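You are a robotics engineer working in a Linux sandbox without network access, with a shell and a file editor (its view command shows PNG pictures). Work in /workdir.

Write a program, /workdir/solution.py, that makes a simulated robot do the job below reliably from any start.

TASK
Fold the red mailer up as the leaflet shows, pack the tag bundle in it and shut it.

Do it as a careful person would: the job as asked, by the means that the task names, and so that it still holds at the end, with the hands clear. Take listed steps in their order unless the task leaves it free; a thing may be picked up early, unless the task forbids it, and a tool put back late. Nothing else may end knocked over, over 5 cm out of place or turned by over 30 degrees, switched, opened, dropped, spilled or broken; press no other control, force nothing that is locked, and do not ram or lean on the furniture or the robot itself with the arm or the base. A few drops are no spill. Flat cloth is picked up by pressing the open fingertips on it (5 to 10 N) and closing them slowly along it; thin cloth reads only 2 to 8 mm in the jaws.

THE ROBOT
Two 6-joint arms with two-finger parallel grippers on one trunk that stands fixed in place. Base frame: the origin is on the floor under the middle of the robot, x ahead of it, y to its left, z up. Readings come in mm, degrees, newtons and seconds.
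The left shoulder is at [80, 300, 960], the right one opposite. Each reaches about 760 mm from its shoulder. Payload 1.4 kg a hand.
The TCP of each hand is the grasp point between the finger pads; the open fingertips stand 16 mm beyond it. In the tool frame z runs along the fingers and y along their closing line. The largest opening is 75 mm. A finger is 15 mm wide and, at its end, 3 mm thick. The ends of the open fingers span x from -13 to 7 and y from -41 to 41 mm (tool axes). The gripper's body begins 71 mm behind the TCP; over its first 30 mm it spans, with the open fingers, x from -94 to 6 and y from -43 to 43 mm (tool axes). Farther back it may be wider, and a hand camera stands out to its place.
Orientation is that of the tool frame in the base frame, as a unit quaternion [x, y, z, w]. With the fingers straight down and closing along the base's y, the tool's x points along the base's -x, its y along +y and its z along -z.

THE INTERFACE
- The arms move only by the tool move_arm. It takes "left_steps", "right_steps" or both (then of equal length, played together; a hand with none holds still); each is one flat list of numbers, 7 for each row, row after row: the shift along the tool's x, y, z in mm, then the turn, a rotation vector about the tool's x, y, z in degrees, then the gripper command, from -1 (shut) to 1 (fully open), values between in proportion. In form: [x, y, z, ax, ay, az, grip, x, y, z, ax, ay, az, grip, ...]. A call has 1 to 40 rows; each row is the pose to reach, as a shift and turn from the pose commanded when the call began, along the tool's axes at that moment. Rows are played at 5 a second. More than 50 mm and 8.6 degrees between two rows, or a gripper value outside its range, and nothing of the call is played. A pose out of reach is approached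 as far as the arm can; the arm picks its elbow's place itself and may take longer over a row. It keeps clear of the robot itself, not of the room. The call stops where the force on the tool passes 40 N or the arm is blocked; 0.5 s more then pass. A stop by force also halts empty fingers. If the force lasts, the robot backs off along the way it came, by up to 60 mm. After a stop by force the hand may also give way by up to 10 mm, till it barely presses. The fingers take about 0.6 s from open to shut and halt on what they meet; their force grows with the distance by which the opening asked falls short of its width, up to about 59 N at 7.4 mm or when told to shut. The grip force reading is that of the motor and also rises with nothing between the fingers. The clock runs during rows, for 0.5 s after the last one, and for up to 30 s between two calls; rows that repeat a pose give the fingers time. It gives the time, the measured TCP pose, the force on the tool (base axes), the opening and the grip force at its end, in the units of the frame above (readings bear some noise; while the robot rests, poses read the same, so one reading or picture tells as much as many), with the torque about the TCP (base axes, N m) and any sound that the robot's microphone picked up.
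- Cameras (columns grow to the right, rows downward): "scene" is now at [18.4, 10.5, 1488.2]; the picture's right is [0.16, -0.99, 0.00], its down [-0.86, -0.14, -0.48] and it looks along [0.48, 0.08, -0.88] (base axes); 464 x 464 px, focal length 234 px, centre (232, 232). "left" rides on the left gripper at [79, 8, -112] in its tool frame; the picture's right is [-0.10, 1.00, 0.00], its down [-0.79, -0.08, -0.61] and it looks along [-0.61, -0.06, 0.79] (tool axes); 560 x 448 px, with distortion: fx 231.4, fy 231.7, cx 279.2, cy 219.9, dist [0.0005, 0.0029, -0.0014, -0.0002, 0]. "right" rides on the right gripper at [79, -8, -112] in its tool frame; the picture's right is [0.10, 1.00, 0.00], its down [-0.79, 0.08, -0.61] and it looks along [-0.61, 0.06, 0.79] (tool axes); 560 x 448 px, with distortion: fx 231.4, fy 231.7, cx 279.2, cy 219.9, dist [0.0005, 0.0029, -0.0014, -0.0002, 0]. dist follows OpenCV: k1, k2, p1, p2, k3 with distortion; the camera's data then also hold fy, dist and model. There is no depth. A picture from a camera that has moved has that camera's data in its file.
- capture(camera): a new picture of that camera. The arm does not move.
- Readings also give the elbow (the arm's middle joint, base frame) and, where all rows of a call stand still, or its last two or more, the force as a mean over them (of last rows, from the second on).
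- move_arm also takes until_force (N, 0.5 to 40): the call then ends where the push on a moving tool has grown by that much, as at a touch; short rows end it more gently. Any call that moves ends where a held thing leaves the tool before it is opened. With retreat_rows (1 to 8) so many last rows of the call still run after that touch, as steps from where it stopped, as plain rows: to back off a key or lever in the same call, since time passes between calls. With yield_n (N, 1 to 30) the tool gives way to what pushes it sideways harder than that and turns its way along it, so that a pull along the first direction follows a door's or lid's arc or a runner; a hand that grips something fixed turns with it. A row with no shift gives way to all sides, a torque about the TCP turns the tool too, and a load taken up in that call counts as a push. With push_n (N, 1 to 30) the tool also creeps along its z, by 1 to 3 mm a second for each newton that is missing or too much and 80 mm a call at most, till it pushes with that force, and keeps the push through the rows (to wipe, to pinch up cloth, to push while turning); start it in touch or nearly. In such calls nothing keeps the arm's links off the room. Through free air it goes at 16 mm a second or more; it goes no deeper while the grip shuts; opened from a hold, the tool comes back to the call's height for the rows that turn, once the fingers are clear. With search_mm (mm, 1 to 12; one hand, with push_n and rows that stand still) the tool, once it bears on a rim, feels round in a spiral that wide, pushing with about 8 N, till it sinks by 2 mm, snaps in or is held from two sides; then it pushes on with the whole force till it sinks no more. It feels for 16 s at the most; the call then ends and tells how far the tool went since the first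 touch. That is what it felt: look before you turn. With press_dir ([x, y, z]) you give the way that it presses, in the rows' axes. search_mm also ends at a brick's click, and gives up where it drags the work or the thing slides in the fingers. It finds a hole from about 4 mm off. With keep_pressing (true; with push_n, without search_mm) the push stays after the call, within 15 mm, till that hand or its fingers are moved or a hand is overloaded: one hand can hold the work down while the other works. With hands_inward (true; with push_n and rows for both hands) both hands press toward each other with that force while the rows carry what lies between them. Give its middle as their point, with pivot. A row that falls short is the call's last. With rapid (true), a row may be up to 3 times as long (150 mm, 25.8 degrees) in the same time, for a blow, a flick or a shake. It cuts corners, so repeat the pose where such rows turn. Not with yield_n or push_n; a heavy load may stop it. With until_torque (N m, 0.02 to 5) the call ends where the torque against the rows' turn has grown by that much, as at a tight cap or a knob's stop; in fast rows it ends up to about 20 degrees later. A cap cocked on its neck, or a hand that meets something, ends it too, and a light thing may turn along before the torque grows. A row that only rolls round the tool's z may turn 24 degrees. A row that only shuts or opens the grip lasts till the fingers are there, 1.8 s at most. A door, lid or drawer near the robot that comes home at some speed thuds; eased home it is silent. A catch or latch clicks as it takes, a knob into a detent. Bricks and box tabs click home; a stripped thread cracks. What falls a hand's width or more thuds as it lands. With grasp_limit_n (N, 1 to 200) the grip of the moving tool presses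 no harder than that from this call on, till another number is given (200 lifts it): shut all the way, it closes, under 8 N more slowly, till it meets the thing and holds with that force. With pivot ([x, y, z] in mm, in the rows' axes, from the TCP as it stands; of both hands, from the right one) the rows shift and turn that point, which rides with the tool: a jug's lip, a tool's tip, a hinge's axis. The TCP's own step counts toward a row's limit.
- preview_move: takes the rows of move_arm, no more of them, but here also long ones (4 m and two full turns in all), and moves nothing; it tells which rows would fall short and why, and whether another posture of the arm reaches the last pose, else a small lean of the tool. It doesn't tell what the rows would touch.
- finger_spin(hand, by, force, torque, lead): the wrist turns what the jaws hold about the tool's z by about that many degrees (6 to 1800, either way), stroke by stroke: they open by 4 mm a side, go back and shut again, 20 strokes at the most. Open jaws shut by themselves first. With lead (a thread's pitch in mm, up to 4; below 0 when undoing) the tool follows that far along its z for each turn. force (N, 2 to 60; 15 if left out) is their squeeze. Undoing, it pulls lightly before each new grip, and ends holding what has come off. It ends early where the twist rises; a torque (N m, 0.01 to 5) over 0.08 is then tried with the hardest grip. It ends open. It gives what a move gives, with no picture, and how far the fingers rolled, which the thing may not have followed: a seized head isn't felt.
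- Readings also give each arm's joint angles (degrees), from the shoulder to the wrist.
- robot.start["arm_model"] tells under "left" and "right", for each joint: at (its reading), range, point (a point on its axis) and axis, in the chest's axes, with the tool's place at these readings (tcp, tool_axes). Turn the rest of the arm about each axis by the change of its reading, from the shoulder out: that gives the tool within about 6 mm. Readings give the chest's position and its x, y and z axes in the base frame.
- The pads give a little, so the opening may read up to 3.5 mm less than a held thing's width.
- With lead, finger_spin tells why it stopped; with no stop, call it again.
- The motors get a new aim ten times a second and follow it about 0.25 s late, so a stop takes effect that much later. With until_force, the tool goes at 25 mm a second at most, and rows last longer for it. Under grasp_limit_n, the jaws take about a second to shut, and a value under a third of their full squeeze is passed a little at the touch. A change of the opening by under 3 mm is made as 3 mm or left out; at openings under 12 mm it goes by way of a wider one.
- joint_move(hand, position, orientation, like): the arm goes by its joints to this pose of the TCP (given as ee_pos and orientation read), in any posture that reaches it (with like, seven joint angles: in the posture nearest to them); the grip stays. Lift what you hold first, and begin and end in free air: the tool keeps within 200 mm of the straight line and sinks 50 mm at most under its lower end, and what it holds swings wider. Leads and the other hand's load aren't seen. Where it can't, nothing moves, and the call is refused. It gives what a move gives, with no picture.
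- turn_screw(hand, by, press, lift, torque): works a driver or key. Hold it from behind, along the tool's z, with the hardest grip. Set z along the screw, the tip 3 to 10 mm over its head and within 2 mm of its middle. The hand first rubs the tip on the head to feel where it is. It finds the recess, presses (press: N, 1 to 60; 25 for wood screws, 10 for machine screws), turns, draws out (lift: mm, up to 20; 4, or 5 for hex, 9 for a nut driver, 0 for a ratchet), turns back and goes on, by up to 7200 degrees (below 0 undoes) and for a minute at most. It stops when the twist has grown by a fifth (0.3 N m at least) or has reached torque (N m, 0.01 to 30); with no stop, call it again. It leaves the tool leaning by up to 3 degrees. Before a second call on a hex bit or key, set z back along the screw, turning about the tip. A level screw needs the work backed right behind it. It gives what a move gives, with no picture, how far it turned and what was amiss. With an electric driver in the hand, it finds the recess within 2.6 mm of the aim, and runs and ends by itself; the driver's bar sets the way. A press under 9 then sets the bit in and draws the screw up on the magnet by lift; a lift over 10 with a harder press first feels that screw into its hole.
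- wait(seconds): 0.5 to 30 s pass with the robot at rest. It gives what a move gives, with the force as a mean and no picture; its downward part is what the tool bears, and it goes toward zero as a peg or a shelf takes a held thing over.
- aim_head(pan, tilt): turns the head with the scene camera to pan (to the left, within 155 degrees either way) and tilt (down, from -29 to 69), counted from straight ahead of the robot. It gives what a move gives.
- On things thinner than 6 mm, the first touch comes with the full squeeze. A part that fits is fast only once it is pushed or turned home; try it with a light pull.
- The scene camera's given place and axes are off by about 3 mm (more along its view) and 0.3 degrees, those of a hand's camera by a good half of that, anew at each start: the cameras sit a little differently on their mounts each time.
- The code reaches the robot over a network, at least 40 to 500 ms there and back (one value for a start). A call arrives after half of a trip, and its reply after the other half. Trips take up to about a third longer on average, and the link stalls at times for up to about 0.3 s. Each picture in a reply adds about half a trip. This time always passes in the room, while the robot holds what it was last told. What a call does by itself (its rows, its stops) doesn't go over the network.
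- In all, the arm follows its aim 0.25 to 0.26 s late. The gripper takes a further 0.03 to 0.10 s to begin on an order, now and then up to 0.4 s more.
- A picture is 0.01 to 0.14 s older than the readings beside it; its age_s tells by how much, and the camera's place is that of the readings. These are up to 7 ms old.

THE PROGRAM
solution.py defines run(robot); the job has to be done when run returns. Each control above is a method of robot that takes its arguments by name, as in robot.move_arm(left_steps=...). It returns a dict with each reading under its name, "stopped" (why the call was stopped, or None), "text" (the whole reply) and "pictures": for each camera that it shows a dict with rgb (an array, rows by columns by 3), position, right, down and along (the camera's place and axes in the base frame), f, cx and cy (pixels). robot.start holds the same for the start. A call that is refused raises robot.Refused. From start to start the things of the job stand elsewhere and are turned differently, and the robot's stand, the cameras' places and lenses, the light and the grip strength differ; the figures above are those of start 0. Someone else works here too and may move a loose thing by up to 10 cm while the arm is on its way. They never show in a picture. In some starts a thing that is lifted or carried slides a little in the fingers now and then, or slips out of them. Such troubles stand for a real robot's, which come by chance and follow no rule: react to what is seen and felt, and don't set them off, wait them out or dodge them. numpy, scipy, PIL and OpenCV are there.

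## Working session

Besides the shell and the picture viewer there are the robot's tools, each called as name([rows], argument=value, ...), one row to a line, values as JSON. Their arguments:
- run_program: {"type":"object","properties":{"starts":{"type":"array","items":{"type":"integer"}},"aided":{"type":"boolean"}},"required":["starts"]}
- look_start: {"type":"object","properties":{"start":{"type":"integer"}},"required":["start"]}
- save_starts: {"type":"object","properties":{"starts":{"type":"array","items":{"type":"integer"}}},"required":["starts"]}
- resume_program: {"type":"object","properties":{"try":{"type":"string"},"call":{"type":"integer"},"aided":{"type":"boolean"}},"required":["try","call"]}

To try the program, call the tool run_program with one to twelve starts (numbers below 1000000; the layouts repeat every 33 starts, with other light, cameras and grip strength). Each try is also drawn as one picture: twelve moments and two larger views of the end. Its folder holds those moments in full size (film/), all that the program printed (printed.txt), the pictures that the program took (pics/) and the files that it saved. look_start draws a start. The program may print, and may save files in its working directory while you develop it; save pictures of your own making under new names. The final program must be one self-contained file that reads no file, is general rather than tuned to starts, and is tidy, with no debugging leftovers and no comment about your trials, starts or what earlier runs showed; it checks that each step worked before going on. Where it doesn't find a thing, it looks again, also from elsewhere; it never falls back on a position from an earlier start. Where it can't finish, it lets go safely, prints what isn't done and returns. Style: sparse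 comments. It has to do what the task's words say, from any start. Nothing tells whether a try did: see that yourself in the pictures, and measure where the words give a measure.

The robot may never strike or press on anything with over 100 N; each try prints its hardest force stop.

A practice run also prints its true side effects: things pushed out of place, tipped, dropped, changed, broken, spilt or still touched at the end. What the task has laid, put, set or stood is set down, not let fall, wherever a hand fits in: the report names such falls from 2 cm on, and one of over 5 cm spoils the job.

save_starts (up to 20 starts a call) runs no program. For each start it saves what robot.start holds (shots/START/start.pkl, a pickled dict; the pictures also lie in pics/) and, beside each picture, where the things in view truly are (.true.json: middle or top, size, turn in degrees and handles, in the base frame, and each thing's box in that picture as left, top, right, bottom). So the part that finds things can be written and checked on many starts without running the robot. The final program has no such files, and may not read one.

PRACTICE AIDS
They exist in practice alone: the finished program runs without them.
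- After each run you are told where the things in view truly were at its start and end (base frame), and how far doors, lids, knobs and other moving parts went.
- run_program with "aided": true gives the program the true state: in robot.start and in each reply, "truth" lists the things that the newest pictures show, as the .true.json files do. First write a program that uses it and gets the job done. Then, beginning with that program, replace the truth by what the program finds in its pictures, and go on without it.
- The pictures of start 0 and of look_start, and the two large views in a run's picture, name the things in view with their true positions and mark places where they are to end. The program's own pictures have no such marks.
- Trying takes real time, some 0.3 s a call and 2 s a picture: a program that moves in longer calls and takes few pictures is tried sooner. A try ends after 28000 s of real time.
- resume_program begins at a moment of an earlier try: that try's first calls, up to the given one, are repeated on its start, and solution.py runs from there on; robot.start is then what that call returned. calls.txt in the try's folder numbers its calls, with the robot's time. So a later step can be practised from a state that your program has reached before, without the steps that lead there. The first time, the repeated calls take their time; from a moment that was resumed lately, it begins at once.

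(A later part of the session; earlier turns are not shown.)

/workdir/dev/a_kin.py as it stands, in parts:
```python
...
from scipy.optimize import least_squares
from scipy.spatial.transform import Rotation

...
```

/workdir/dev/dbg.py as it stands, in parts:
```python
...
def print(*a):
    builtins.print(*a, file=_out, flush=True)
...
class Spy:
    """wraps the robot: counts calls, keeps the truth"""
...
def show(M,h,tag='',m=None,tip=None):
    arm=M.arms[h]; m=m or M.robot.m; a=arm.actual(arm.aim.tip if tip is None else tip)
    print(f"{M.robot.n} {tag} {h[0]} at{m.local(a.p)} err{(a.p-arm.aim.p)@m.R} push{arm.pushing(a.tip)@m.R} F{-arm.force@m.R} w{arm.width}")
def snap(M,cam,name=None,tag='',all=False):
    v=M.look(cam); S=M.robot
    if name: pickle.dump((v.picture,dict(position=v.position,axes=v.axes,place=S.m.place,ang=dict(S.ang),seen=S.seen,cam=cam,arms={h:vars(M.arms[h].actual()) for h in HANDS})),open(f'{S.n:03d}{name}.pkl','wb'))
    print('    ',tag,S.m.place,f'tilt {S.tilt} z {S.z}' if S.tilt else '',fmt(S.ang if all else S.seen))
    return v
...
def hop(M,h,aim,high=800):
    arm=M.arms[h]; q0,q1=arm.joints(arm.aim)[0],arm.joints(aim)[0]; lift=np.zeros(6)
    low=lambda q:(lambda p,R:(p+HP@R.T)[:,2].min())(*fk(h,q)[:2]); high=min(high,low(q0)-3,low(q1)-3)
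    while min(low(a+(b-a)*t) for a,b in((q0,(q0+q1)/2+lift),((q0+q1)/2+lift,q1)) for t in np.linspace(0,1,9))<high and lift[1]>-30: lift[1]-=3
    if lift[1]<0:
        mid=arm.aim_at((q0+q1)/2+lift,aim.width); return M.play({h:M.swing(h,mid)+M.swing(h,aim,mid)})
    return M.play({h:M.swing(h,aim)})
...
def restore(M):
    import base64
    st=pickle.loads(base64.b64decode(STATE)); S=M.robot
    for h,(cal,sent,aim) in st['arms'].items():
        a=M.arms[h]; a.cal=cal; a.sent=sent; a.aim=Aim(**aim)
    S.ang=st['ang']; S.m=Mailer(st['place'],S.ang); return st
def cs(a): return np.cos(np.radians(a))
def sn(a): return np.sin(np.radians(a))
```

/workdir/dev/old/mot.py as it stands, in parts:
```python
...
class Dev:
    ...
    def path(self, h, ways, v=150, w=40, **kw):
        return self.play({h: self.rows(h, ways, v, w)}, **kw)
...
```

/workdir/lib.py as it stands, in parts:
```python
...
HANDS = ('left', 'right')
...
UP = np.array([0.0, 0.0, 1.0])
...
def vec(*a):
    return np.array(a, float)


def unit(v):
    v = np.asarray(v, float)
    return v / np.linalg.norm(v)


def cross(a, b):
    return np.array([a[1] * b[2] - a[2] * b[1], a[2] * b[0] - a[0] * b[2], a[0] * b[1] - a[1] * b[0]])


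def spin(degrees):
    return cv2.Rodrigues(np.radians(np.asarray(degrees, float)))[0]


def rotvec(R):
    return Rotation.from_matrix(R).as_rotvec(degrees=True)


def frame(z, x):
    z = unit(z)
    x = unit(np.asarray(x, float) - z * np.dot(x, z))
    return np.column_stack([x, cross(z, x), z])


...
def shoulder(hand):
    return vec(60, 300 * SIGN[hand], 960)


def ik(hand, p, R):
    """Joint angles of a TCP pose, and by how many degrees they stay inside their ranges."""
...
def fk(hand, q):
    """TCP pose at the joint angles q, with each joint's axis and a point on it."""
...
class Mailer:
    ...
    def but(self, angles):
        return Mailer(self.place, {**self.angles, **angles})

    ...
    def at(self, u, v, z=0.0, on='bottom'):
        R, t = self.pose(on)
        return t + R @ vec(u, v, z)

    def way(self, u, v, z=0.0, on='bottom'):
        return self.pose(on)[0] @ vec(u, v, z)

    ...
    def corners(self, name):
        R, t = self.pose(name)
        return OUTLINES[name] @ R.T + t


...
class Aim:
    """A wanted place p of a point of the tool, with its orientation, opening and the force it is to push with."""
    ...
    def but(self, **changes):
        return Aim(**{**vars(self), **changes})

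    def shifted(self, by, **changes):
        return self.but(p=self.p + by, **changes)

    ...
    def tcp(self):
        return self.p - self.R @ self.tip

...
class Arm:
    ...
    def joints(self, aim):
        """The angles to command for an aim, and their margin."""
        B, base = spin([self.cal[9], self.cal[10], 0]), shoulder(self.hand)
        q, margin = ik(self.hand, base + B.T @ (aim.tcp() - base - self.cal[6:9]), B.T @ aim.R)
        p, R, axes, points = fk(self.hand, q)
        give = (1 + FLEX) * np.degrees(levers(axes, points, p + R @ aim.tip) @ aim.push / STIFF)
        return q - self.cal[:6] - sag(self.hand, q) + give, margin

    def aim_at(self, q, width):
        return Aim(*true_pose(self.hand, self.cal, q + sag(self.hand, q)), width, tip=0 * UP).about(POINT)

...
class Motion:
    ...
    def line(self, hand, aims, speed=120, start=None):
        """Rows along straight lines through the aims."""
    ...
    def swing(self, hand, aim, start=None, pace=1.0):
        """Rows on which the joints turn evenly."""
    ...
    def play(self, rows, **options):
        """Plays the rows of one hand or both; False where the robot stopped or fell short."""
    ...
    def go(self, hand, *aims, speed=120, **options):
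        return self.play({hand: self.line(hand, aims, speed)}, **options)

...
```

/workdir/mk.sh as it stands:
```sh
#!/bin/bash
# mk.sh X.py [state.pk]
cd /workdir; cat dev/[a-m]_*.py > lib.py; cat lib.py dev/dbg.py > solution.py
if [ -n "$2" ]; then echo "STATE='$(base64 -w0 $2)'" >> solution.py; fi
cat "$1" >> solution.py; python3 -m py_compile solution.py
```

View /workdir/runs/012_start11/film.png

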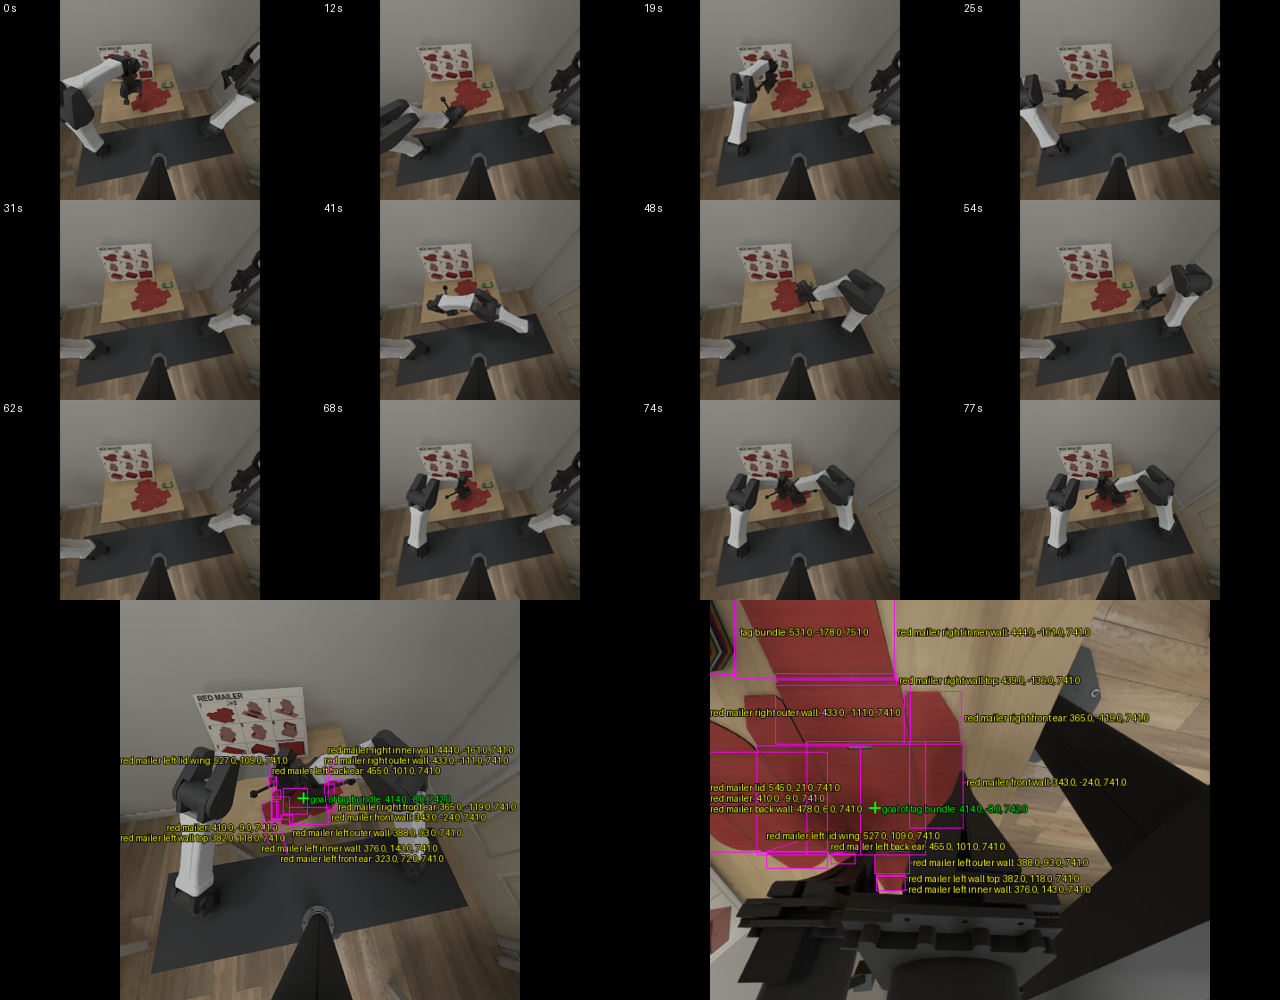

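```bash
cd /workdir && cat > dev/e6.py <<'E'
def run(robot):
    S=Spy(robot); M=Motion(S); restore(M)
    rng=np.random.default_rng(0)
    def rand(h,c):
        while 1:
            out=unit((c-shoulder(h))*[1,1,0]); t=rng.uniform(-5,55); side=cross(UP,out)
            z=out*sn(t)-UP*cs(t)+side*rng.normal()*0.25; R=frame(z,-out)@spin([0,0,rng.uniform(-112,112)])
            if ik(h,c,R)[1]>6: return R
    M.play({h:M.swing(h,M.arms[h].aim_at(vec(5,10,100,70,90,0),0)) for h in HANDS})
    base={h:fk(h,M.arms[h].sent)[:2] for h in HANDS}
    def row(h,p,R,g): 
        p0,R0=base[h]; return [*map(float,R0.T@(p-p0)),*map(float,rotvec(R0.T@R)),g]
    data=[]
    for it in range(400):
        c=vec(rng.uniform(350,520),rng.uniform(-40,40),800); a=rng.uniform(-75,75); d=vec(sn(a),-cs(a),rng.normal()*0.25)
        while 1:
            pl,pr=c-d*120,c+d*120; RL,RR=rand('left',c),rand('right',c)
            if min(ik('left',pl,RL)[1],ik('right',pr,RR)[1])>4: break
            c[0]-=3
        gl,gr=rng.choice([-1.,-1.,1.],2); L=[];Rr=[];poses=[]
        for k in range(40):
            t=1-k/39; poses.append((c-d*120*t,RL,gl,c+d*120*t,RR,gr)); L+=row('left',*poses[-1][:3]); Rr+=row('right',*poses[-1][3:])
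        try: r=robot.preview_move(left_steps=L,right_steps=Rr)
        except robot.Refused as e: print(e); continue
        if it<4: print(r['text'])
        data.append((poses,r['text']))
    pickle.dump(data,open('coll.pk','wb'))
E
./mk.sh dev/e6.py runs/011_start11/state28.pk
```

```text
(no output)
```

resume_program(try="011_start11", call=28)

```text
start 11: the program ran to its end; ended at 103 s after 401 calls; force stops 0; side effects: none; picture: runs/013_start11/film.png
truly, at the start (base frame, mm): red mailer middle [410.0, -9.0, 741.0], turned -77.0 degrees; tag bundle middle [531.0, -178.0, 751.0], turned 91.0 degrees; red mailer inside top [414.0, -8.0, 742.0], turned -77.0 degrees; red mailer left front ear middle [323.0, 72.0, 741.0], turned to -0.0 degrees (shut 90.0, open 0.0); red mailer left wall top middle [382.0, 118.0, 741.0], turned to -0.0 degrees (shut 90.0, open 0.0); red mailer left outer wall middle [388.0, 93.0, 741.0], turned to -0.0 degrees (shut 90.0, open 0.0); red mailer left inner wall middle [376.0, 143.0, 741.0], turned to 0.0 degrees (shut 90.0, open 0.0); red mailer front wall middle [343.0, -24.0, 741.0], turned to 0.0 degrees (shut 90.0, open 0.0); red mailer left back ear middle [455.0, 101.0, 741.0], turned to 0.0 degrees (shut 90.0, open 0.0); red mailer back wall middle [478.0, 6.0, 741.0], turned to -0.0 degrees (shut 90.0, open 0.0); red mailer left lid wing middle [527.0, 109.0, 741.0], turned to 0.0 degrees (shut 90.0, open 0.0); red mailer right front ear middle [365.0, -119.0, 741.0], turned to -0.0 degrees (shut 90.0, open 0.0); red mailer lid middle [545.0, 21.0, 741.0], turned to -0.0 degrees (shut 90.0, open 0.0); red mailer right outer wall middle [433.0, -111.0, 741.0], turned to -0.0 degrees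 (shut 90.0, open 0.0); red mailer right back ear middle [498.0, -90.0, 741.0], turned to 0.0 degrees (shut 90.0, open 0.0); red mailer right wall top middle [439.0, -136.0, 741.0], turned to -0.0 degrees (shut 90.0, open 0.0)
truly, at the end (base frame, mm): red mailer middle [410.0, -9.0, 741.0], turned -77.0 degrees; tag bundle middle [531.0, -178.0, 751.0], turned 91.0 degrees; red mailer inside top [414.0, -8.0, 742.0], turned -77.0 degrees; red mailer left inner wall middle [376.0, 143.0, 741.0], turned to 0.0 degrees (shut 90.0, open 0.0); red mailer right front ear middle [365.0, -119.0, 741.0], turned to -0.0 degrees (shut 90.0, open 0.0); red mailer right inner wall middle [444.0, -161.0, 741.0], turned to 0.0 degrees (shut 90.0, open 0.0); red mailer left wall top middle [382.0, 118.0, 741.0], turned to -0.0 degrees (shut 90.0, open 0.0); red mailer right wall top middle [439.0, -136.0, 741.0], turned to -0.0 degrees (shut 90.0, open 0.0); red mailer left outer wall middle [388.0, 93.0, 741.0], turned to -0.0 degrees (shut 90.0, open 0.0); red mailer right outer wall middle [433.0, -111.0, 741.0], turned to -0.0 degrees (shut 90.0, open 0.0); red mailer left front ear middle [323.0, 72.0, 741.0], turned to -0.0 degrees (shut 90.0, open 0.0); red mailer left back ear middle [455.0, 101.0, 741.0], turned to 0.0 degrees (shut 90.0, open 0.0); red mailer right back ear middle [498.0, -90.0, 741.0], turned to 0.0 degrees (shut 90.0, open 0.0); red mailer front wall middle [343.0, -24.0, 741.0], turned to 0.0 degrees (shut 90.0, open 0.0); red mailer left lid wing middle [527.0, 109.0, 741.0], turned to 0.0 degrees (shut 90.0, open 0.0); red mailer back wall middle [478.0, 6.0, 741.0], turned to -0.0 degrees (shut 90.0, open 0.0)
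truly, parts that move: red mailer left front ear turns from 90 (shut) to 0 (open) degrees: -0 at the start, -0 to -0 on the way, -0 at the end; red mailer left wall top turns from 90 (shut) to 0 (open) degrees: -0 at the start, -0 to -0 on the way, -0 at the end; red mailer left outer wall turns from 90 (shut) to 0 (open) degrees: -0 at the start, -0 to -0 on the way, -0 at the end; red mailer left inner wall turns from 90 (shut) to 0 (open) degrees: 0 at the start, 0 to 0 on the way, 0 at the end; red mailer front wall turns from 90 (shut) to 0 (open) degrees: 0 at the start, 0 to 0 on the way, 0 at the end; red mailer left back ear turns from 90 (shut) to 0 (open) degrees: 0 at the start, 0 to 0 on the way, 0 at the end; red mailer back wall turns from 90 (shut) to 0 (open) degrees: -0 at the start, -0 to -0 on the way, -0 at the end; red mailer left lid wing turns from 90 (shut) to 0 (open) degrees: 0 at the start, 0 to 0 on the way, 0 at the end
```

```bash
cd /workdir && ./o | cut -c1-900 | head -30
```

```text
runs/013_start11
every row is in reach
right hand would fall short: row 1, 2, 3, 4, 5, 6, 7, 8, 9, 10, 11, 12, 13, 14, 15, 16, 17 (row 1: the arm would meet the robot's body; short by 38.0 mm and 16.0 degrees; another posture of the arm reaches the last pose)
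left hand would fall short: row 30 (row 30: the arm would meet the other arm; short by 3.0 mm and 0.0 degrees; another posture of the arm reaches the last pose)
every row is in reach
```

```bash
cd /workdir && python3 - <<'E'
import pickle,re,collections
d=pickle.load(open('runs/013_start11/coll.pk','rb'))
c=collections.Counter(tuple(re.findall(r'\(row \d+: ([^;]*);',t)) for p,t in d)
for k,v in c.most_common(): print(v,k)
n=0
for p,t in d:
    if 'other arm' in t and n<8: n+=1; print(repr(t[:400]))
print(sorted(int(re.search(r'\(row (\d+): the arm would meet the other',t).group(1)) for p,t in d if 'other arm' in t))
E
```

```text
347 ()
34 ('the arm would meet the other arm',)
16 ("the arm would meet the robot's body",)
3 ('the arm would meet the other arm', 'the arm would meet the other arm')
'left hand would fall short: row 30 (row 30: the arm would meet the other arm; short by 3.0 mm and 0.0 degrees; another posture of the arm reaches the last pose)'
'right hand would fall short: row 23 (row 23: the arm would meet the other arm; short by 3.0 mm and 0.0 degrees; another posture of the arm reaches the last pose)'
'left hand would fall short: row 12 (row 12: the arm would meet the other arm; short by 3.0 mm and 0.0 degrees; another posture of the arm reaches the last pose)'
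'right hand would fall short: row 31 (row 31: the arm would meet the other arm; short by 3.0 mm and 0.0 degrees; another posture of the arm reaches the last pose)'
'right hand would fall short: row 22 (row 22: the arm would meet the other arm; short by 3.0 mm and 0.0 degrees; another posture of the arm reaches the last pose)'
'right hand would fall short: row 31 (row 31: the arm would meet the other arm; short by 4.0 mm and 0.0 degrees; another posture of the arm reaches the last pose)'
'right hand would fall short: row 37 (row 37: the arm would meet the other arm; short by 3.0 mm and 0.0 degrees; another posture of the arm reaches the last pose)'
'right hand would fall short: row 40 (row 40: the arm would meet the other arm; short by 3.0 mm and 0.0 degrees; another posture of the arm reaches the last pose)'
[1, 1, 1, 4, 9, 10, 12, 13, 14, 14, 16, 16, 22, 23, 24, 26, 26, 26, 28, 28, 29, 30, 30, 31, 31, 31, 32, 34, 36, 37, 37, 37, 38, 39, 39, 39, 40]
```

```bash
cd /workdir && cat > dev/fitc.py <<'E'
import sys; sys.path.insert(0,'/workdir')
from lib import *
import pickle,re
d=pickle.load(open('runs/013_start11/coll.pk','rb'))
def chain(h,p,R):
    q=ik(h,p,R)[0]; _,_,ax,P=fk(h,q); return P,R,p,ax
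def sd(a,b,c,e):
    t=np.linspace(0,1,15)[:,None]; A=a+(b-a)*t; B=c+(e-c)*t
    return np.linalg.norm(A[:,None]-B[None],axis=2).min()
def feats(ps):
    C=[chain('left',ps[0],ps[1]),chain('right',ps[3],ps[4])]
    S=[dict(fore=(P[2],P[3]),link=(P[3],P[4]),wr=(P[4],P[4]+R[:,2]*40),body=(P[4]+R[:,2]*40,P[4]+R[:,2]*95),fing=(p-R[:,2]*70,p),cam=(p+R@vec(79,0,-112),)*2) for P,R,p,ax in C]
    return {f'{a}-{b}':min(sd(*S[0][a],*S[1][b]),sd(*S[0][b],*S[1][a])) for a,b in (('fore','fore'),('fore','link'),('link','link'),('link','wr'),('wr','wr'),('link','body'),('wr','body'),('body','body'),('link','fing'),('link','cam'),('fore','cam'))}
B=[];F=[]
for poses,t in d:
    m=re.search(r'\(row (\d+): the arm would meet the other',t)
    if m and int(m.group(1))>1: B.append(feats(poses[int(m.group(1))-1]))
    elif 'every row' in t: F+= [feats(poses[k]) for k in (39,33,27,20,10)]
K=list(B[0]); print(K)
B=np.array([[b[k] for k in K] for b in B]); F=np.array([[b[k] for k in K] for b in F])
np.set_printoptions(precision=0,suppress=True,linewidth=200)
print(B); print('free min',F.min(0)); print(np.percentile(F,1,axis=0))
bad=[];good=[]
for poses,t in d:
    for h,i in (('left',0),('right',3)):
        q=ik(h,*poses[0][i:i+2])[0]
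        m=re.search(h+r" hand would fall short: [^(]*\(row (\d+): the arm would meet the robot's body",t)
        if m: print(h,m.group(1),ik(h,*poses[int(m.group(1))-1][i:i+2])[0])
E
python3 dev/fitc.py
```

```text
['fore-fore', 'fore-link', 'link-link', 'link-wr', 'wr-wr', 'link-body', 'wr-body', 'body-body', 'link-fing', 'link-cam', 'fore-cam']
[[188. 168. 126. 108.  95. 102.  72.  53. 144. 220. 285.]
 [177. 147. 123. 108. 107. 106.  92.  87. 149. 203. 263.]
 [143. 136. 143. 135. 136. 131. 129. 129. 163. 204. 246.]
 [171. 151. 124. 109. 104. 107.  86.  75. 149. 146. 204.]
 [162. 155. 131. 127. 117. 127. 113.  98. 160. 184. 239.]
 [ 99.  99.  99.  97.  96.  97.  96.  96. 125. 127. 191.]
 [160. 153. 135. 116. 106. 109.  82.  67. 129.  95. 139.]
 [172. 159. 121. 111.  95. 110.  86.  60. 123. 124. 168.]
 [166. 128. 129. 109. 117.  90.  90. 106. 130. 217. 234.]
 [174. 147. 139. 123. 107. 116.  88.  69. 145. 170. 243.]
 [177. 152. 130. 114. 110. 111.  92.  83. 148. 192. 260.]
 [184. 141. 141. 134. 147. 129. 129. 143. 172. 255. 258.]
 [155. 148. 120. 111.  96. 110.  88.  67. 147. 203. 250.]
 [131. 131. 139. 134. 122. 134. 117.  99. 114.  68. 106.]
 [ 74.  74.  92.  88.  77.  89.  73.  56. 129. 145. 191.]
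 [161. 155. 126. 117. 115. 117. 109. 107. 147. 113. 178.]
 [166. 149. 132. 109. 107.  96.  77.  74. 127. 182. 239.]
 [149. 114. 113. 107. 109. 103. 103. 106. 144. 218. 235.]
 [159. 144. 129. 116. 108. 115.  95.  82. 121.  51. 114.]
 [173. 167. 150. 147. 140. 147. 137. 127. 198. 263. 302.]
 [179. 141. 141. 123. 128. 102. 102. 113. 120. 194. 223.]
 [177. 164. 137. 130. 121. 130. 115. 101. 153. 193. 229.]
 [148. 144. 126. 121. 114. 122. 111. 101. 117. 102. 150.]
 [132. 122. 121. 122. 127. 125. 127. 137. 162. 211. 241.]
 [211. 186. 142. 124.  98. 116.  80.  38. 152. 225. 287.]
 [172. 146. 107. 100.  90. 100.  84.  67. 122. 153. 197.]
 [204. 187. 144. 128. 108. 123.  91.  59. 146. 203. 256.]
 [171. 142. 114.  98.  86.  96.  69.  49. 124. 122. 183.]
 [146. 142. 136. 132. 130. 132. 126. 124. 146.  74. 147.]
 [180. 156. 121. 105.  95. 102.  77.  63. 118.  76. 138.]
 [171. 165. 133. 131. 123. 132. 120. 109. 133. 125. 185.]
 [139. 135. 124. 124. 124. 129. 126. 126. 137.  94. 148.]
 [168. 145. 111. 102.  83. 102.  76.  47. 104. 100. 149.]
 [208. 172. 172. 159. 148. 141. 115.  97. 139.  56. 124.]]
free min [ 6.  8.  2.  2.  2. 11.  2.  0. 33.  9. 62.]
[18. 24. 21. 25. 18. 39. 18.  8. 74. 39. 95.]
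right 1 [ 60.  23. 135.   7.  78. -91.]
left 1 [ 41.   6. 154. -13. 105.  44.]
left 1 [ 63.   7. 151. -21. 111.  26.]
right 1 [ 37.  14. 152. -18. 108.  34.]
right 1 [ 49.   9. 143.   9. 111.  77.]
left 1 [ 34.  26. 161. -54.  84.  27.]
right 1 [ 43.  17. 154. -36.  82.  22.]
right 1 [ 69.  15. 141.   2. 115. -43.]
left 1 [ 47.   9. 146. -19.  88.  17.]
left 1 [ 31.   7. 152. -15.  73.  35.]
left 1 [ 60.  37. 110.  34. 116.  42.]
left 1 [ 74.  19. 155. -23. 117. -80.]
left 1 [ 68.  42. 156. -65. 119. -34.]
left 1 [ 61.   2. 163. -28. 115.  38.]
left 1 [ 53.  22. 146.  -9. 102.  99.]
left 1 [ 61.   1. 159. -11. 103. -77.]
```

```bash
cd /workdir && cat > dev/e6.py <<'E'
def run(robot):
    S=Spy(robot); M=Motion(S); restore(M)
    rng=np.random.default_rng(0)
    def rand(h,c):
        while 1:
            out=unit((c-shoulder(h))*[1,1,0]); t=rng.uniform(-10,45); side=cross(UP,out)
            z=out*sn(t)-UP*cs(t)+side*rng.normal()*0.25; R=frame(z,-out)@spin([0,0,rng.uniform(-108,108)])
            if ik(h,c,R)[1]>6: return R
    M.play({'right':M.swing('right',M.arms['right'].aim_at(vec(-10,20,100,50,90,0),0))})
    def row(h,p,R,g): 
        p0,R0=fk(h,M.arms[h].sent)[:2]; return [*map(float,R0.T@(p-p0)),*map(float,rotvec(R0.T@R)),g]
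    data=[]
    for k in range(16):
        c=vec(rng.uniform(400,480),rng.uniform(20,60),840); RL=rand('left',c); gl=rng.choice([0,0,75.])
        hop(M,'left',Aim(c,RL,gl,tip=0*UP)); pl,RL=fk('left',M.arms['left'].q)[:2]
        for it in range(30):
            while 1:
                a=rng.uniform(-70,70); d=vec(sn(a),-cs(a),rng.normal()*0.25); RR=rand('right',c+d*100)
                if min(ik('right',c+d*s,RR)[1] for s in(-20,220))>4: break
            gr=float(rng.choice([-1.,-1.,1.])); Rr=[];poses=[]
            for j in range(40):
                poses.append((pl,RL,gl,c+d*(220-6*j),RR,gr)); Rr+=row('right',*poses[-1][3:])
            try: r=robot.preview_move(right_steps=Rr)
            except robot.Refused as e: print(e); continue
            data.append((poses,r['text']))
    pickle.dump(data,open('coll.pk','wb'))
E
./mk.sh dev/e6.py runs/011_start11/state28.pk
```

```text
(no output)
```

resume_program(try="011_start11", call=28)

```text
start 11: the program ran to its end; ended at 164 s after 497 calls; force stops 0; side effects: none; picture: runs/014_start11/film.png
truly, at the start (base frame, mm): red mailer middle [410.0, -9.0, 741.0], turned -77.0 degrees; tag bundle middle [531.0, -178.0, 751.0], turned 91.0 degrees; red mailer inside top [414.0, -8.0, 742.0], turned -77.0 degrees; red mailer left front ear middle [323.0, 72.0, 741.0], turned to -0.0 degrees (shut 90.0, open 0.0); red mailer left wall top middle [382.0, 118.0, 741.0], turned to -0.0 degrees (shut 90.0, open 0.0); red mailer left outer wall middle [388.0, 93.0, 741.0], turned to -0.0 degrees (shut 90.0, open 0.0); red mailer left inner wall middle [376.0, 143.0, 741.0], turned to 0.0 degrees (shut 90.0, open 0.0); red mailer front wall middle [343.0, -24.0, 741.0], turned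 to 0.0 degrees (shut 90.0, open 0.0); red mailer left back ear middle [455.0, 101.0, 741.0], turned to 0.0 degrees (shut 90.0, open 0.0); red mailer back wall middle [478.0, 6.0, 741.0], turned to -0.0 degrees (shut 90.0, open 0.0); red mailer left lid wing middle [527.0, 109.0, 741.0], turned to 0.0 degrees (shut 90.0, open 0.0); red mailer right front ear middle [365.0, -119.0, 741.0], turned to -0.0 degrees (shut 90.0, open 0.0); red mailer lid middle [545.0, 21.0, 741.0], turned to -0.0 degrees (shut 90.0, open 0.0); red mailer right outer wall middle [433.0, -111.0, 741.0], turned to -0.0 degrees (shut 90.0, open 0.0); red mailer right back ear middle [498.0, -90.0, 741.0], turned to 0.0 degrees (shut 90.0, open 0.0); red mailer right wall top middle [439.0, -136.0, 741.0], turned to -0.0 degrees (shut 90.0, open 0.0)
truly, at the end (base frame, mm): red mailer middle [410.0, -9.0, 741.0], turned -77.0 degrees; tag bundle middle [531.0, -178.0, 751.0], turned 91.0 degrees; red mailer inside top [414.0, -8.0, 742.0], turned -77.0 degrees; red mailer left back ear middle [455.0, 101.0, 741.0], turned to 0.0 degrees (shut 90.0, open 0.0); red mailer back wall middle [478.0, 6.0, 741.0], turned to -0.0 degrees (shut 90.0, open 0.0); red mailer left outer wall middle [388.0, 93.0, 741.0], turned to -0.0 degrees (shut 90.0, open 0.0); red mailer left wall top middle [382.0, 118.0, 741.0], turned to -0.0 degrees (shut 90.0, open 0.0); red mailer left inner wall middle [376.0, 143.0, 741.0], turned to 0.0 degrees (shut 90.0, open 0.0); red mailer lid middle [545.0, 21.0, 741.0], turned to -0.0 degrees (shut 90.0, open 0.0); red mailer left front ear middle [323.0, 72.0, 741.0], turned to -0.0 degrees (shut 90.0, open 0.0); red mailer front wall middle [343.0, -24.0, 741.0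], turned to 0.0 degrees (shut 90.0, open 0.0); red mailer right back ear middle [498.0, -90.0, 741.0], turned to 0.0 degrees (shut 90.0, open 0.0); red mailer tuck flap middle [609.0, 35.0, 741.0], turned to -0.0 degrees (shut 90.0, open 0.0); red mailer right outer wall middle [433.0, -111.0, 741.0], turned to -0.0 degrees (shut 90.0, open 0.0); red mailer right lid wing middle [566.0, -66.0, 741.0], turned to 0.0 degrees (shut 90.0, open 0.0); red mailer right front ear middle [365.0, -119.0, 741.0], turned to -0.0 degrees (shut 90.0, open 0.0)
truly, parts that move: red mailer left front ear turns from 90 (shut) to 0 (open) degrees: -0 at the start, -0 to -0 on the way, -0 at the end; red mailer left wall top turns from 90 (shut) to 0 (open) degrees: -0 at the start, -0 to -0 on the way, -0 at the end; red mailer left outer wall turns from 90 (shut) to 0 (open) degrees: -0 at the start, -0 to -0 on the way, -0 at the end; red mailer left inner wall turns from 90 (shut) to 0 (open) degrees: 0 at the start, 0 to 0 on the way, 0 at the end; red mailer front wall turns from 90 (shut) to 0 (open) degrees: 0 at the start, 0 to 0 on the way, 0 at the end; red mailer left back ear turns from 90 (shut) to 0 (open) degrees: 0 at the start, 0 to 0 on the way, 0 at the end; red mailer back wall turns from 90 (shut) to 0 (open) degrees: -0 at the start, -0 to -0 on the way, -0 at the end; red mailer left lid wing turns from 90 (shut) to 0 (open) degrees: 0 at the start, 0 to 0 on the way, 0 at the end
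```

```bash
cd /workdir && ./o | cut -c1-200 | head; sed -i 's/013_start11/014_start11/; s/print(B); /print(len(B)); print(B[::8]); /' dev/fitc.py; python3 dev/fitc.py | head -70
```

```text
runs/014_start11
['fore-fore', 'fore-link', 'link-link', 'link-wr', 'wr-wr', 'link-body', 'wr-body', 'body-body', 'link-fing', 'link-cam', 'fore-cam']
381
[[164. 144. 136. 118. 118. 110. 101. 101. 136. 110. 166.]
 [168. 130. 117.  99.  97.  93.  73.  69. 134.  74. 125.]
 [175. 151. 133. 120. 105. 117.  92.  69. 115.  73. 142.]
 [146. 130. 121. 110. 110. 109. 107. 107. 155. 103. 173.]
 [167. 148. 132. 118. 115. 115. 100.  95. 161. 235. 266.]
 [157. 143. 139. 131. 117. 128. 105.  85. 145. 154. 214.]
 [142. 132. 122. 113.  96. 113.  87.  59. 125. 137. 189.]
 [256. 240. 234. 221. 203. 215. 187. 159. 172. 101. 151.]
 [147. 144. 120. 117. 103. 118. 101.  81. 114.  94. 141.]
 [156. 151. 125. 122. 109. 122. 107.  89. 112.  77. 131.]
 [130. 130. 132. 137. 138. 143. 140. 140. 147.  91. 157.]
 [157. 138. 114.  97.  88.  94.  69.  56. 124. 109. 167.]
 [173. 163. 132. 119. 104. 117.  92.  69. 158. 226. 279.]
 [162. 146. 124. 109. 109. 107.  98.  96. 151. 221. 269.]
 [170. 135. 131. 110. 110.  92.  83.  83. 129. 209. 246.]
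 [167. 154. 121. 119. 114. 121. 112. 104. 126.  72. 141.]
 [154. 144. 124. 117. 117. 117. 115. 115. 142.  78. 149.]
 [176. 161. 122. 121. 114. 124. 114. 104. 116.  54. 121.]
 [155. 154. 182. 172. 159. 167. 144. 126. 147.  64. 128.]
 [147. 146. 157. 147. 132. 145. 121.  99. 122.  45. 116.]
 [177. 162. 120. 104.  79. 101.  67.  26. 148. 220. 282.]
 [201. 174. 148. 127. 119. 115.  91.  82. 131.  55. 125.]
 [242. 200. 192. 161. 148. 125. 102.  93. 145.  61. 131.]
 [227. 207. 198. 173. 173. 150. 141. 141. 182. 263. 303.]
 [156. 140. 135. 127. 126. 125. 113. 109. 136. 112. 186.]
 [208. 193. 177. 152. 152. 130. 121. 120. 114. 148. 189.]
 [125. 119. 116. 116. 119. 120. 120. 126. 162. 171. 205.]
 [168. 153. 131. 117. 113. 114.  98.  93. 134.  61. 132.]
 [139. 137. 117. 111. 106. 111. 101.  91. 129.  84. 141.]
 [154. 134. 133. 130. 133. 130. 129. 130. 162. 193. 247.]
 [144. 133. 127. 125. 124. 125. 121. 120. 167. 217. 256.]
 [167. 157. 156. 155. 147. 155. 140. 128. 145.  60. 133.]
 [166. 160. 139. 126. 120. 124. 106.  97. 171. 246. 290.]
 [156. 153. 128. 127. 118. 129. 117. 105. 129. 106. 144.]
 [175. 148. 121. 104.  97. 101.  77.  64. 115. 163. 198.]
 [155. 117. 114.  96.  97.  80.  79.  83. 124. 206. 235.]
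 [173. 139. 136. 119. 120. 105. 103. 104. 145. 224. 253.]
 [154. 138. 122. 120. 119. 121. 118. 117. 140. 160. 212.]
 [171. 158. 128. 124. 116. 125. 113. 101. 139. 121. 177.]
 [160. 150. 124. 115.  99. 114.  91.  65. 165. 235. 280.]
 [147. 142. 141. 140. 126. 140. 121. 104. 133. 131. 196.]
 [165. 149. 122. 108.  97. 106.  83.  66. 115.  74. 127.]
 [188. 171. 157. 135. 131. 121. 101.  95. 146.  63. 137.]
 [136. 125. 121. 109. 109. 105.  92.  90. 147.  84. 156.]
 [156. 148. 124. 117. 108. 117. 102.  90. 119.  70. 129.]
 [163. 142. 127. 111. 111. 107.  99.  99. 152. 179. 244.]
 [173. 156. 117. 105.  85. 104.  77.  55. 142. 205. 264.]
 [176. 159. 126. 113.  94. 111.  83.  54. 159. 233. 282.]]
free min [ 96.  91.  90.  91.  87.  99.  71.  37. 100.  45.  84.]
[108. 108. 117. 110.  98. 107.  77.  53. 109.  51. 105.]
right 1 [ 39.  16. 145.  -3.  89.  55.]
right 1 [ 32.  15. 153. -16.  86.  39.]
right 1 [ 50.  22. 135.   9. 108.  52.]
right 1 [ 78.  12. 149. -11. 116. -10.]
right 1 [ 50.  13. 159. -35. 102.  24.]
right 1 [ 71.  17. 147. -10. 116. -85.]
right 1 [ 69.  23. 168. -51. 109. -84.]
right 1 [ 37.  18. 137.  10. 106.  32.]
right 1 [ 47.  19. 148. -18.  95.  46.]
right 1 [ 80.  30. 134.   9. 136. -74.]
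right 1 [ 59.  37. 149. -40. 108. -32.]
right 1 [ 70.  17. 133.  19. 118. -57.]
```

```bash
cd /workdir && cat > dev/fitc.py <<'E'
import sys; sys.path.insert(0,'/workdir')
from lib import *
import pickle,re
np.set_printoptions(precision=0,suppress=True,linewidth=200)
d=pickle.load(open('runs/014_start11/coll.pk','rb'))
def frames(h,p,R):
    q=ik(h,p,R)[0]; _,_,ax,P=fk(h,q); side=ax[1]
    f=lambda z:np.column_stack([cross(side,z),side,z])
    z=R[:,2]; x0=cross(side,unit(P[4]-P[3]))
    return np.array([np.c_[f(unit(P[3]-P[2])),P[3]],np.c_[f(unit(P[4]-P[3])),P[4]],np.c_[x0,cross(z,x0),z,P[4]],np.c_[R,p]])
B=[];F=[]
for poses,t in d:
    m=re.search(r'\(row (\d+): the arm would meet the other',t)
    g=lambda k:(frames('left',*poses[k][:2]),frames('right',*poses[k][3:5]))
    if m and int(m.group(1))>2:
        k=int(m.group(1))-1; B.append(g(k-1)); F+=[g(j) for j in range(k-3,-1,-6)][:2]
    elif 'every row' in t: F+=[g(k) for k in (39,33,27,20)]
B=np.array(B);F=np.array(F); print(B.shape,F.shape)
S=np.array([(0,0,0,-140,45),(0,0,0,-70,45),(0,0,0,0,55),(1,0,0,-30,55),(1,-30,0,0,55),(1,30,0,0,55),(2,0,0,20,40),(3,-44,0,-110,45),(3,-44,0,-75,50),(3,-20,0,-35,35),(3,0,0,0,20),(3,79,0,-112,25),(3,20,0,-120,25)],float)
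L=S[:,0].astype(int); hand=L==3
def gap(x,D,which=False):
    x=x.reshape(-1,4); C=np.einsum('nasij,sj->nasi',D[:,:,L],np.c_[x[:,:3],np.ones(len(L))])
    g=np.linalg.norm(C[:,0,:,None]-C[:,1,None],axis=3)-x[:,3,None]-x[None,:,3]+1000*(hand[:,None]&hand[None])
    g=g.reshape(len(D),-1)
    return (g.argmin(1) if which else g.min(1))
x0=S[:,1:].ravel()
f=lambda x:np.r_[gap(x,B),np.minimum(gap(x,F),0),(x-x0)*0.05]
r=least_squares(f,x0,loss='soft_l1',f_scale=3,max_nfev=150)
print(np.c_[L,r.x.reshape(-1,4)]); g=gap(r.x,B); print(np.percentile(g,[0,1,5,25,50,75,95,99,100])); print(np.percentile(gap(r.x,F),[0,1,5]))
import collections; print(collections.Counter(tuple(sorted(map(int,divmod(w,len(L))))) for w in gap(r.x,B,True)).most_common(25))
E
python3 dev/fitc.py
```

```text
(381, 2, 4, 3, 4) (1036, 2, 4, 3, 4)
[[   0.    3.    2. -147.   43.]
 [   0.   20.    5.  -72.   23.]
 [   0.   18.   -7.  -17.   34.]
 [   1.   -5.    2.  -60.   49.]
 [   1.  -67.    2.    1.   35.]
 [   1.   -1.    1.   -6.   35.]
 [   2.   -3.    3.   13.   31.]
 [   3. -160.   17.  -79.  -40.]
 [   3.  -59.   10.  -80.   43.]
 [   3.  -20.   -0.  -35.   35.]
 [   3.   -0.    0.    0.   20.]
 [   3.   93.    2. -122.    8.]
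 [   3.  -55.  -35.  -56.   38.]]
[-10.  -8.  -6.  -2.  -0.   2.   6.   9.  15.]
[-3.  1.  5.]
[((4, 4), 124), ((3, 4), 82), ((4, 5), 45), ((6, 11), 38), ((6, 8), 18), ((4, 8), 16), ((4, 11), 15), ((2, 4), 12), ((4, 12), 6), ((5, 11), 6), ((6, 12), 5), ((1, 4), 4), ((5, 8), 3), ((4, 6), 2), ((1, 3), 1), ((3, 3), 1), ((5, 12), 1), ((2, 3), 1), ((3, 8), 1)]
```

```bash
cd /workdir
cat > dev/e_room.py <<'E'


# ---------------------------------------------------------------- room for the hands

def block(*corners):
    hull = ConvexHull(np.array(corners, float))
    return np.unique(hull.equations.round(5), axis=0), hull.points


def slab(*levels):
    """A convex piece from its cuts across the tool: (z, x from, x to, y from, y to) each."""
    return block(*[(x, y, z) for z, x0, x1, y0, y1 in levels for x in (x0, x1) for y in (y0, y1)])


FINGER = [slab((16, -5, 7, 0, 2.8), (-13, -33, 7, 0, 9)), slab((-13, -33, 7, 0, 9), (-52, -72, 7, 0, 25), (-68, -80, 7, 0, 25))]
PALM = [slab((-64, -94, 7, -43, 43), (-101, -94, 7, -43, 43)), slab((-101, -78, -10, -34, 34), (-170, -78, -10, -34, 34)),
        slab((-100, -10, 100, -20, 20), (-138, -10, 100, -20, 20))]
# balls round the links: link, place, radius
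BALLS = np.array([(0, 0, 0, -150, 43), (0, 12, 0, -80, 36), (0, 16, 0, -17, 36), (1, -5, 0, -60, 49), (1, -67, 0, 0, 36),
                  (1, 0, 0, -6, 36), (2, -44, 0, -150, 33), (2, -55, 22, -72, 41), (2, -55, -22, -72, 41),
                  (2, -20, 0, -35, 30), (2, 88, 0, -120, 14)], float)


def skin(pieces, step=14):
    """Points along the edges of convex pieces."""
    points = [a + (b - a) * t for _, corners in pieces for i, a in enumerate(corners) for j, b in enumerate(corners[:i])
              if i ^ j in (1, 2) or i - j == 4 for t in np.linspace(0, 1, int(np.linalg.norm(b - a) / step) + 2)]
    return np.unique(np.round(points, 2), axis=0)


FINGER_SKIN, PALM_SKIN = skin(FINGER), skin(PALM, 20)


def hand_points(aim):
    finger = FINGER_SKIN + (0, aim.width / 2, 0)
    return np.vstack([finger, finger * (1, -1, 1), PALM_SKIN]) @ aim.R.T + aim.tcp()


def hand_gap(aim, points):
    """How far each point is from the hand."""
    local = (points - aim.tcp()) @ aim.R
    beside = np.column_stack([local[:, 0], np.abs(local[:, 1]) - aim.width / 2, local[:, 2]])
    return np.min([(p @ planes[:, :3].T + planes[:, 3]).max(1)
                   for p, pieces in ((beside, FINGER), (local, PALM)) for planes, _ in pieces], axis=0)


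def arm_balls(hand, q):
    p, R, axes, points = fk(hand, q)
    links = [(frame(points[k] - points[k - 1], cross(axes[1], points[k] - points[k - 1])), points[k]) for k in (3, 4)]
    links.append((R, p))
    return np.array([links[int(b[0])][0] @ b[1:4] + links[int(b[0])][1] for b in BALLS])


def arms_gap(left, right):
    """The room between the two arms' links, from their balls."""
    gap = np.linalg.norm(left[:, None] - right, axis=2) - BALLS[:, 4:] - BALLS[:, 4]
    gap[7:, 7:] = np.inf
    return gap.min()
E
sed -i 's/^from scipy.spatial.transform/from scipy.spatial import ConvexHull\nfrom scipy.spatial.transform/' dev/a_kin.py
cat >> dev/dbg.py <<'E'
def gaps(M,L,R):
    ql,ml=M.arms['left'].joints(L); qr,mr=M.arms['right'].joints(R)
    return np.array([ml,mr,arms_gap(arm_balls('left',ql),arm_balls('right',qr)),min(hand_gap(L,hand_points(R)).min(),hand_gap(R,hand_points(L)).min())])
E
cat > dev/e5.py <<'E'
def run(robot):
    S=Spy(robot); M=Motion(S); restore(M); m=S.m
    H=Aim(m.at(-65,28,1.6),frame(m.way(0.9,0,-1),m.way(0,-1)),0); H.tip=vec(0,2.7*np.sign(H.R[2,1])*-1,16)
    RR=frame(-UP,m.way(1,0))
    hop(M,'left',H.shifted(UP*40)); M.go('left',H.shifted(UP*3),H.but(push=-UP*4),H.but(push=-UP*20),speed=40); show(M,'left','hold')
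    s=np.sign(RR[:,1]@m.way(0,1)); tip=vec(1,s*2.7,16); u=60
    def arc(r,a,f=0,dz=0):
        d=m.way(0,-cs(a),sn(a)); return Aim(m.at(u,-46,0.8+dz)+r*d,RR,0,-f*d,tip)
    A=Aim(m.at(u,-97,0),RR,0,tip=tip); print(gaps(M,H,A),gaps(M,H,arc(38,170)))
    hop(M,'right',A.shifted(UP*40)); M.go('right',A.shifted(UP*3),speed=60); show(M,'right','above')
    M.go('right',A.but(push=-UP*2),speed=30); show(M,'right','down')
    A=Aim(m.at(u,-92.7,0),RR,0,m.way(0,2,-2),tip); M.go('right',A,speed=20); show(M,'right','edge')
    M.go('right',A.but(push=m.way(0,4,-1)),speed=20); show(M,'right','edge')
    snap(M,'right','a')
    M.play({'right':[arc(46.7,a,4,-0.8) for a in range(0,41,5)]}); show(M,'right','40'); snap(M,'right','a')
    M.go('right',arc(58,40),arc(58,0,0,3)); snap(M,'right','a','rest')
    for amax in (60,90,110,130,150,165,175):
        M.play({'right':M.line('right',[arc(38,3)],60)+[arc(38,a) for a in range(8,amax+1,8)]+[arc(38,amax)]}); show(M,'right',amax); snap(M,'right','b')
        M.play({'right':[arc(38,a) for a in range(amax,3,-8)]}); snap(M,'right',None,'rest')
    show(M,'left','hold')
E
./mk.sh dev/e5.py runs/011_start11/state28.pk
```

```text
(no output)
```

resume_program(try="011_start11", call=28, aided=true)

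```text
start 11: the program ran to its end; ended at 139 s after 40 calls; force stops 0; side effects: tag mailer is still touched; picture: runs/015_start11/film.png
truly, at the start (base frame, mm): red mailer middle [410.0, -9.0, 741.0], turned -77.0 degrees; tag bundle middle [531.0, -178.0, 751.0], turned 91.0 degrees; red mailer inside top [414.0, -8.0, 742.0], turned -77.0 degrees; red mailer left front ear middle [323.0, 72.0, 741.0], turned to -0.0 degrees (shut 90.0, open 0.0); red mailer left wall top middle [382.0, 118.0, 741.0], turned to -0.0 degrees (shut 90.0, open 0.0); red mailer left outer wall middle [388.0, 93.0, 741.0], turned to -0.0 degrees (shut 90.0, open 0.0); red mailer left inner wall middle [376.0, 143.0, 741.0], turned to 0.0 degrees (shut 90.0, open 0.0); red mailer front wall middle [343.0, -24.0, 741.0], turned to 0.0 degrees (shut 90.0, open 0.0); red mailer left back ear middle [455.0, 101.0, 741.0], turned to 0.0 degrees (shut 90.0, open 0.0); red mailer back wall middle [478.0, 6.0, 741.0], turned to -0.0 degrees (shut 90.0, open 0.0); red mailer left lid wing middle [527.0, 109.0, 741.0], turned to 0.0 degrees (shut 90.0, open 0.0); red mailer right front ear middle [365.0, -119.0, 741.0], turned to -0.0 degrees (shut 90.0, open 0.0); red mailer lid middle [545.0, 21.0, 741.0], turned to -0.0 degrees (shut 90.0, open 0.0); red mailer right outer wall middle [433.0, -111.0, 741.0], turned to -0.0 degrees (shut 90.0, open 0.0); red mailer right back ear middle [498.0, -90.0, 741.0], turned to 0.0 degrees (shut 90.0, open 0.0); red mailer right wall top middle [439.0, -136.0, 741.0], turned to -0.0 degrees (shut 90.0, open 0.0)
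truly, at the end (base frame, mm): red mailer middle [412.0, -9.0, 741.0], turned -77.0 degrees; red mailer inside top [416.0, -8.0, 742.0], turned -77.0 degrees; red mailer left outer wall middle [387.0, 92.0, 741.0], turned to 0.0 degrees (shut 90.0, open 0.0); red mailer right front ear middle [368.0, -120.0, 741.0], turned to 0.0 degrees (shut 90.0, open 0.0); red mailer left back ear middle [455.0, 102.0, 741.0], turned to 0.0 degrees (shut 90.0, open 0.0); red mailer front wall middle [344.0, -25.0, 741.0], turned to 0.8 degrees (shut 90.0, open 0.0); red mailer left inner wall middle [375.0, 142.0, 741.0], turned to -0.0 degrees (shut 90.0, open 0.0); red mailer back wall middle [479.0, 7.0, 741.0], turned to 0.0 degrees (shut 90.0, open 0.0); red mailer left front ear middle [323.0, 70.0, 741.0], turned to -0.0 degrees (shut 90.0, open 0.0); red mailer right outer wall middle [436.0, -111.0, 741.0], turned to 0.0 degrees (shut 90.0, open 0.0); red mailer left lid wing middle [526.0, 110.0, 741.0], turned to 0.0 degrees (shut 90.0, open 0.0); red mailer right wall top middle [442.0, -136.0, 741.0], turned to -0.0 degrees (shut 90.0, open 0.0); red mailer right inner wall middle [448.0, -160.0, 741.0], turned to -0.0 degrees (shut 90.0, open 0.0); red mailer lid middle [546.0, 23.0, 741.0], turned to -0.0 degrees (shut 90.0, open 0.0); red mailer right back ear middle [500.0, -89.0, 741.0], turned to 0.0 degrees (shut 90.0, open 0.0); red mailer tuck flap middle [609.0, 38.0, 741.0], turned to 0.0 degrees (shut 90.0, open 0.0)
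truly, parts that move: red mailer left front ear turns from 90 (shut) to 0 (open) degrees: -0 at the start, -0 to -0 on the way, -0 at the end; red mailer left wall top turns from 90 (shut) to 0 (open) degrees: -0 at the start, -0 to -0 on the way, -0 at the end; red mailer left outer wall turns from 90 (shut) to 0 (open) degrees: -0 at the start, -0 to -0 on the way, 0 at the end; red mailer left inner wall turns from 90 (shut) to 0 (open) degrees: 0 at the start, 0 to 0 on the way, -0 at the end; red mailer front wall turns from 90 (shut) to 0 (open) degrees: 0 at the start, 0 to 0.8 on the way, 0.8 at the end; red mailer left back ear turns from 90 (shut) to 0 (open) degrees: 0 at the start, 0 to 0 on the way, 0 at the end; red mailer back wall turns from 90 (shut) to 0 (open) degrees: -0 at the start, -0 to -0 on the way, 0 at the end; red mailer left lid wing turns from 90 (shut) to 0 (open) degrees: 0 at the start, 0 to 0 on the way, 0 at the end
```

```bash
cd /workdir && ./o | cut -c1-220
```

```text
runs/015_start11
2 hold l at[-63.3  25.1   3.3] err[ 1.8 -2.3  1.7] push[ -1.    0.9 -20.5] F[  0.8  -1.1 -18. ] w0.0
[52.1 55.1 99.2 64.4] [52.1 41.6 63.8 36.3]
4 above r at[ 59.5 -97.3   4.1] err[-1.1 -0.5  1.1] push[ 0.9  0.4 -3.2] F[-0.4  0.6 -2.4] w0.0
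5 down r at[ 59.5 -98.   -0. ] err[-1.2 -1.3 -0. ] push[ 0.4  0.3 -2.8] F[-0.2  2.4 -1.5] w0.0
6 edge r at[ 58.6 -92.   -0.4] err[-2.   0.5 -0.4] push[ 0.5  1.9 -1.9] F[-2.3  5.  -0.8] w0.0
7 edge r at[ 59.  -92.9   0. ] err[-0.1  1.3  0. ] push[-0.   3.9 -0.5] F[-2.8  5.6 -1. ] w0.0
      [411.3  -9.1 -76.7]  
9 40 r at[ 53.9 -73.2  28.1] err[-5.1 10.4 -1.9] push[-0.1 -0.4  1.8] F[0.5 0.2 2.1] w0.0
      [411.5  -9.1 -76.6]  
     rest [411.5  -9.1 -76.6]  
13 60 r at[ 58.7 -66.9  34.4] err[-0.4 -0.   0.6] push[ 0.2  0.1 -1.5] F[-0.2  4.9 -0.7] w0.0
      [411.5  -9.1 -76.6]  
     rest [411.5  -9.1 -76.5]  
17 90 r at[ 59.5 -46.9  38.8] err[0.3 1.  0. ] push[-0.3 -0.1  0.3] F[-0.8  4.2 -0.8] w0.0
      [411.5  -9.1 -76.6]  
     rest [411.5  -9.1 -76.5]  
21 110 r at[ 59.6 -34.3  36.9] err[0.3 0.6 0.3] push[-0.2 -0.1 -0.4] F[-1.8  4.3 -0.8] w0.0
      [411.5  -9.1 -76.5]  
     rest [411.5  -9.1 -76.5]  
25 130 r at[ 59.5 -22.5  30.8] err[0.1 0.9 0.9] push[-0.   0.2 -0.9] F[-1.9  4.5 -0.5] w0.0
      [411.5  -9.1 -76.5]  
     rest [411.5  -9.1 -76.5]  
29 150 r at[ 60.4 -16.4  20.3] err[ 1.  -1.5  0.5] push[ 0.1  0.3 -1. ] F[-2.2  5.4 -1.4] w0.0
      [411.5  -9.2 -76.6]  
     rest [411.5  -9.2 -76.6]  
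33 165 r at[ 60.6 -13.2  11.8] err[ 1.3 -2.1  1.1] push[ 0.4  0.3 -2.3] F[-1.7  3.5 -1.4] w0.0
      [411.5  -9.2 -76.6]  
     rest [411.5  -9.2 -76.6]  
37 175 r at[ 59.7 -11.4   5.6] err[ 0.3 -1.4  1.5] push[ 0.6  0.4 -2.8] F[-1.1  1.2 -2.1] w0.0
      [411.5  -9.2 -76.6]  
     rest [411.5  -9.2 -76.6]  
40 hold l at[-63.3  24.7   3.4] err[ 2.  -2.4  1.8] push[ -1.4   0.9 -20.2] F[ -0.1  -0.2 -16.4] w0.0
```

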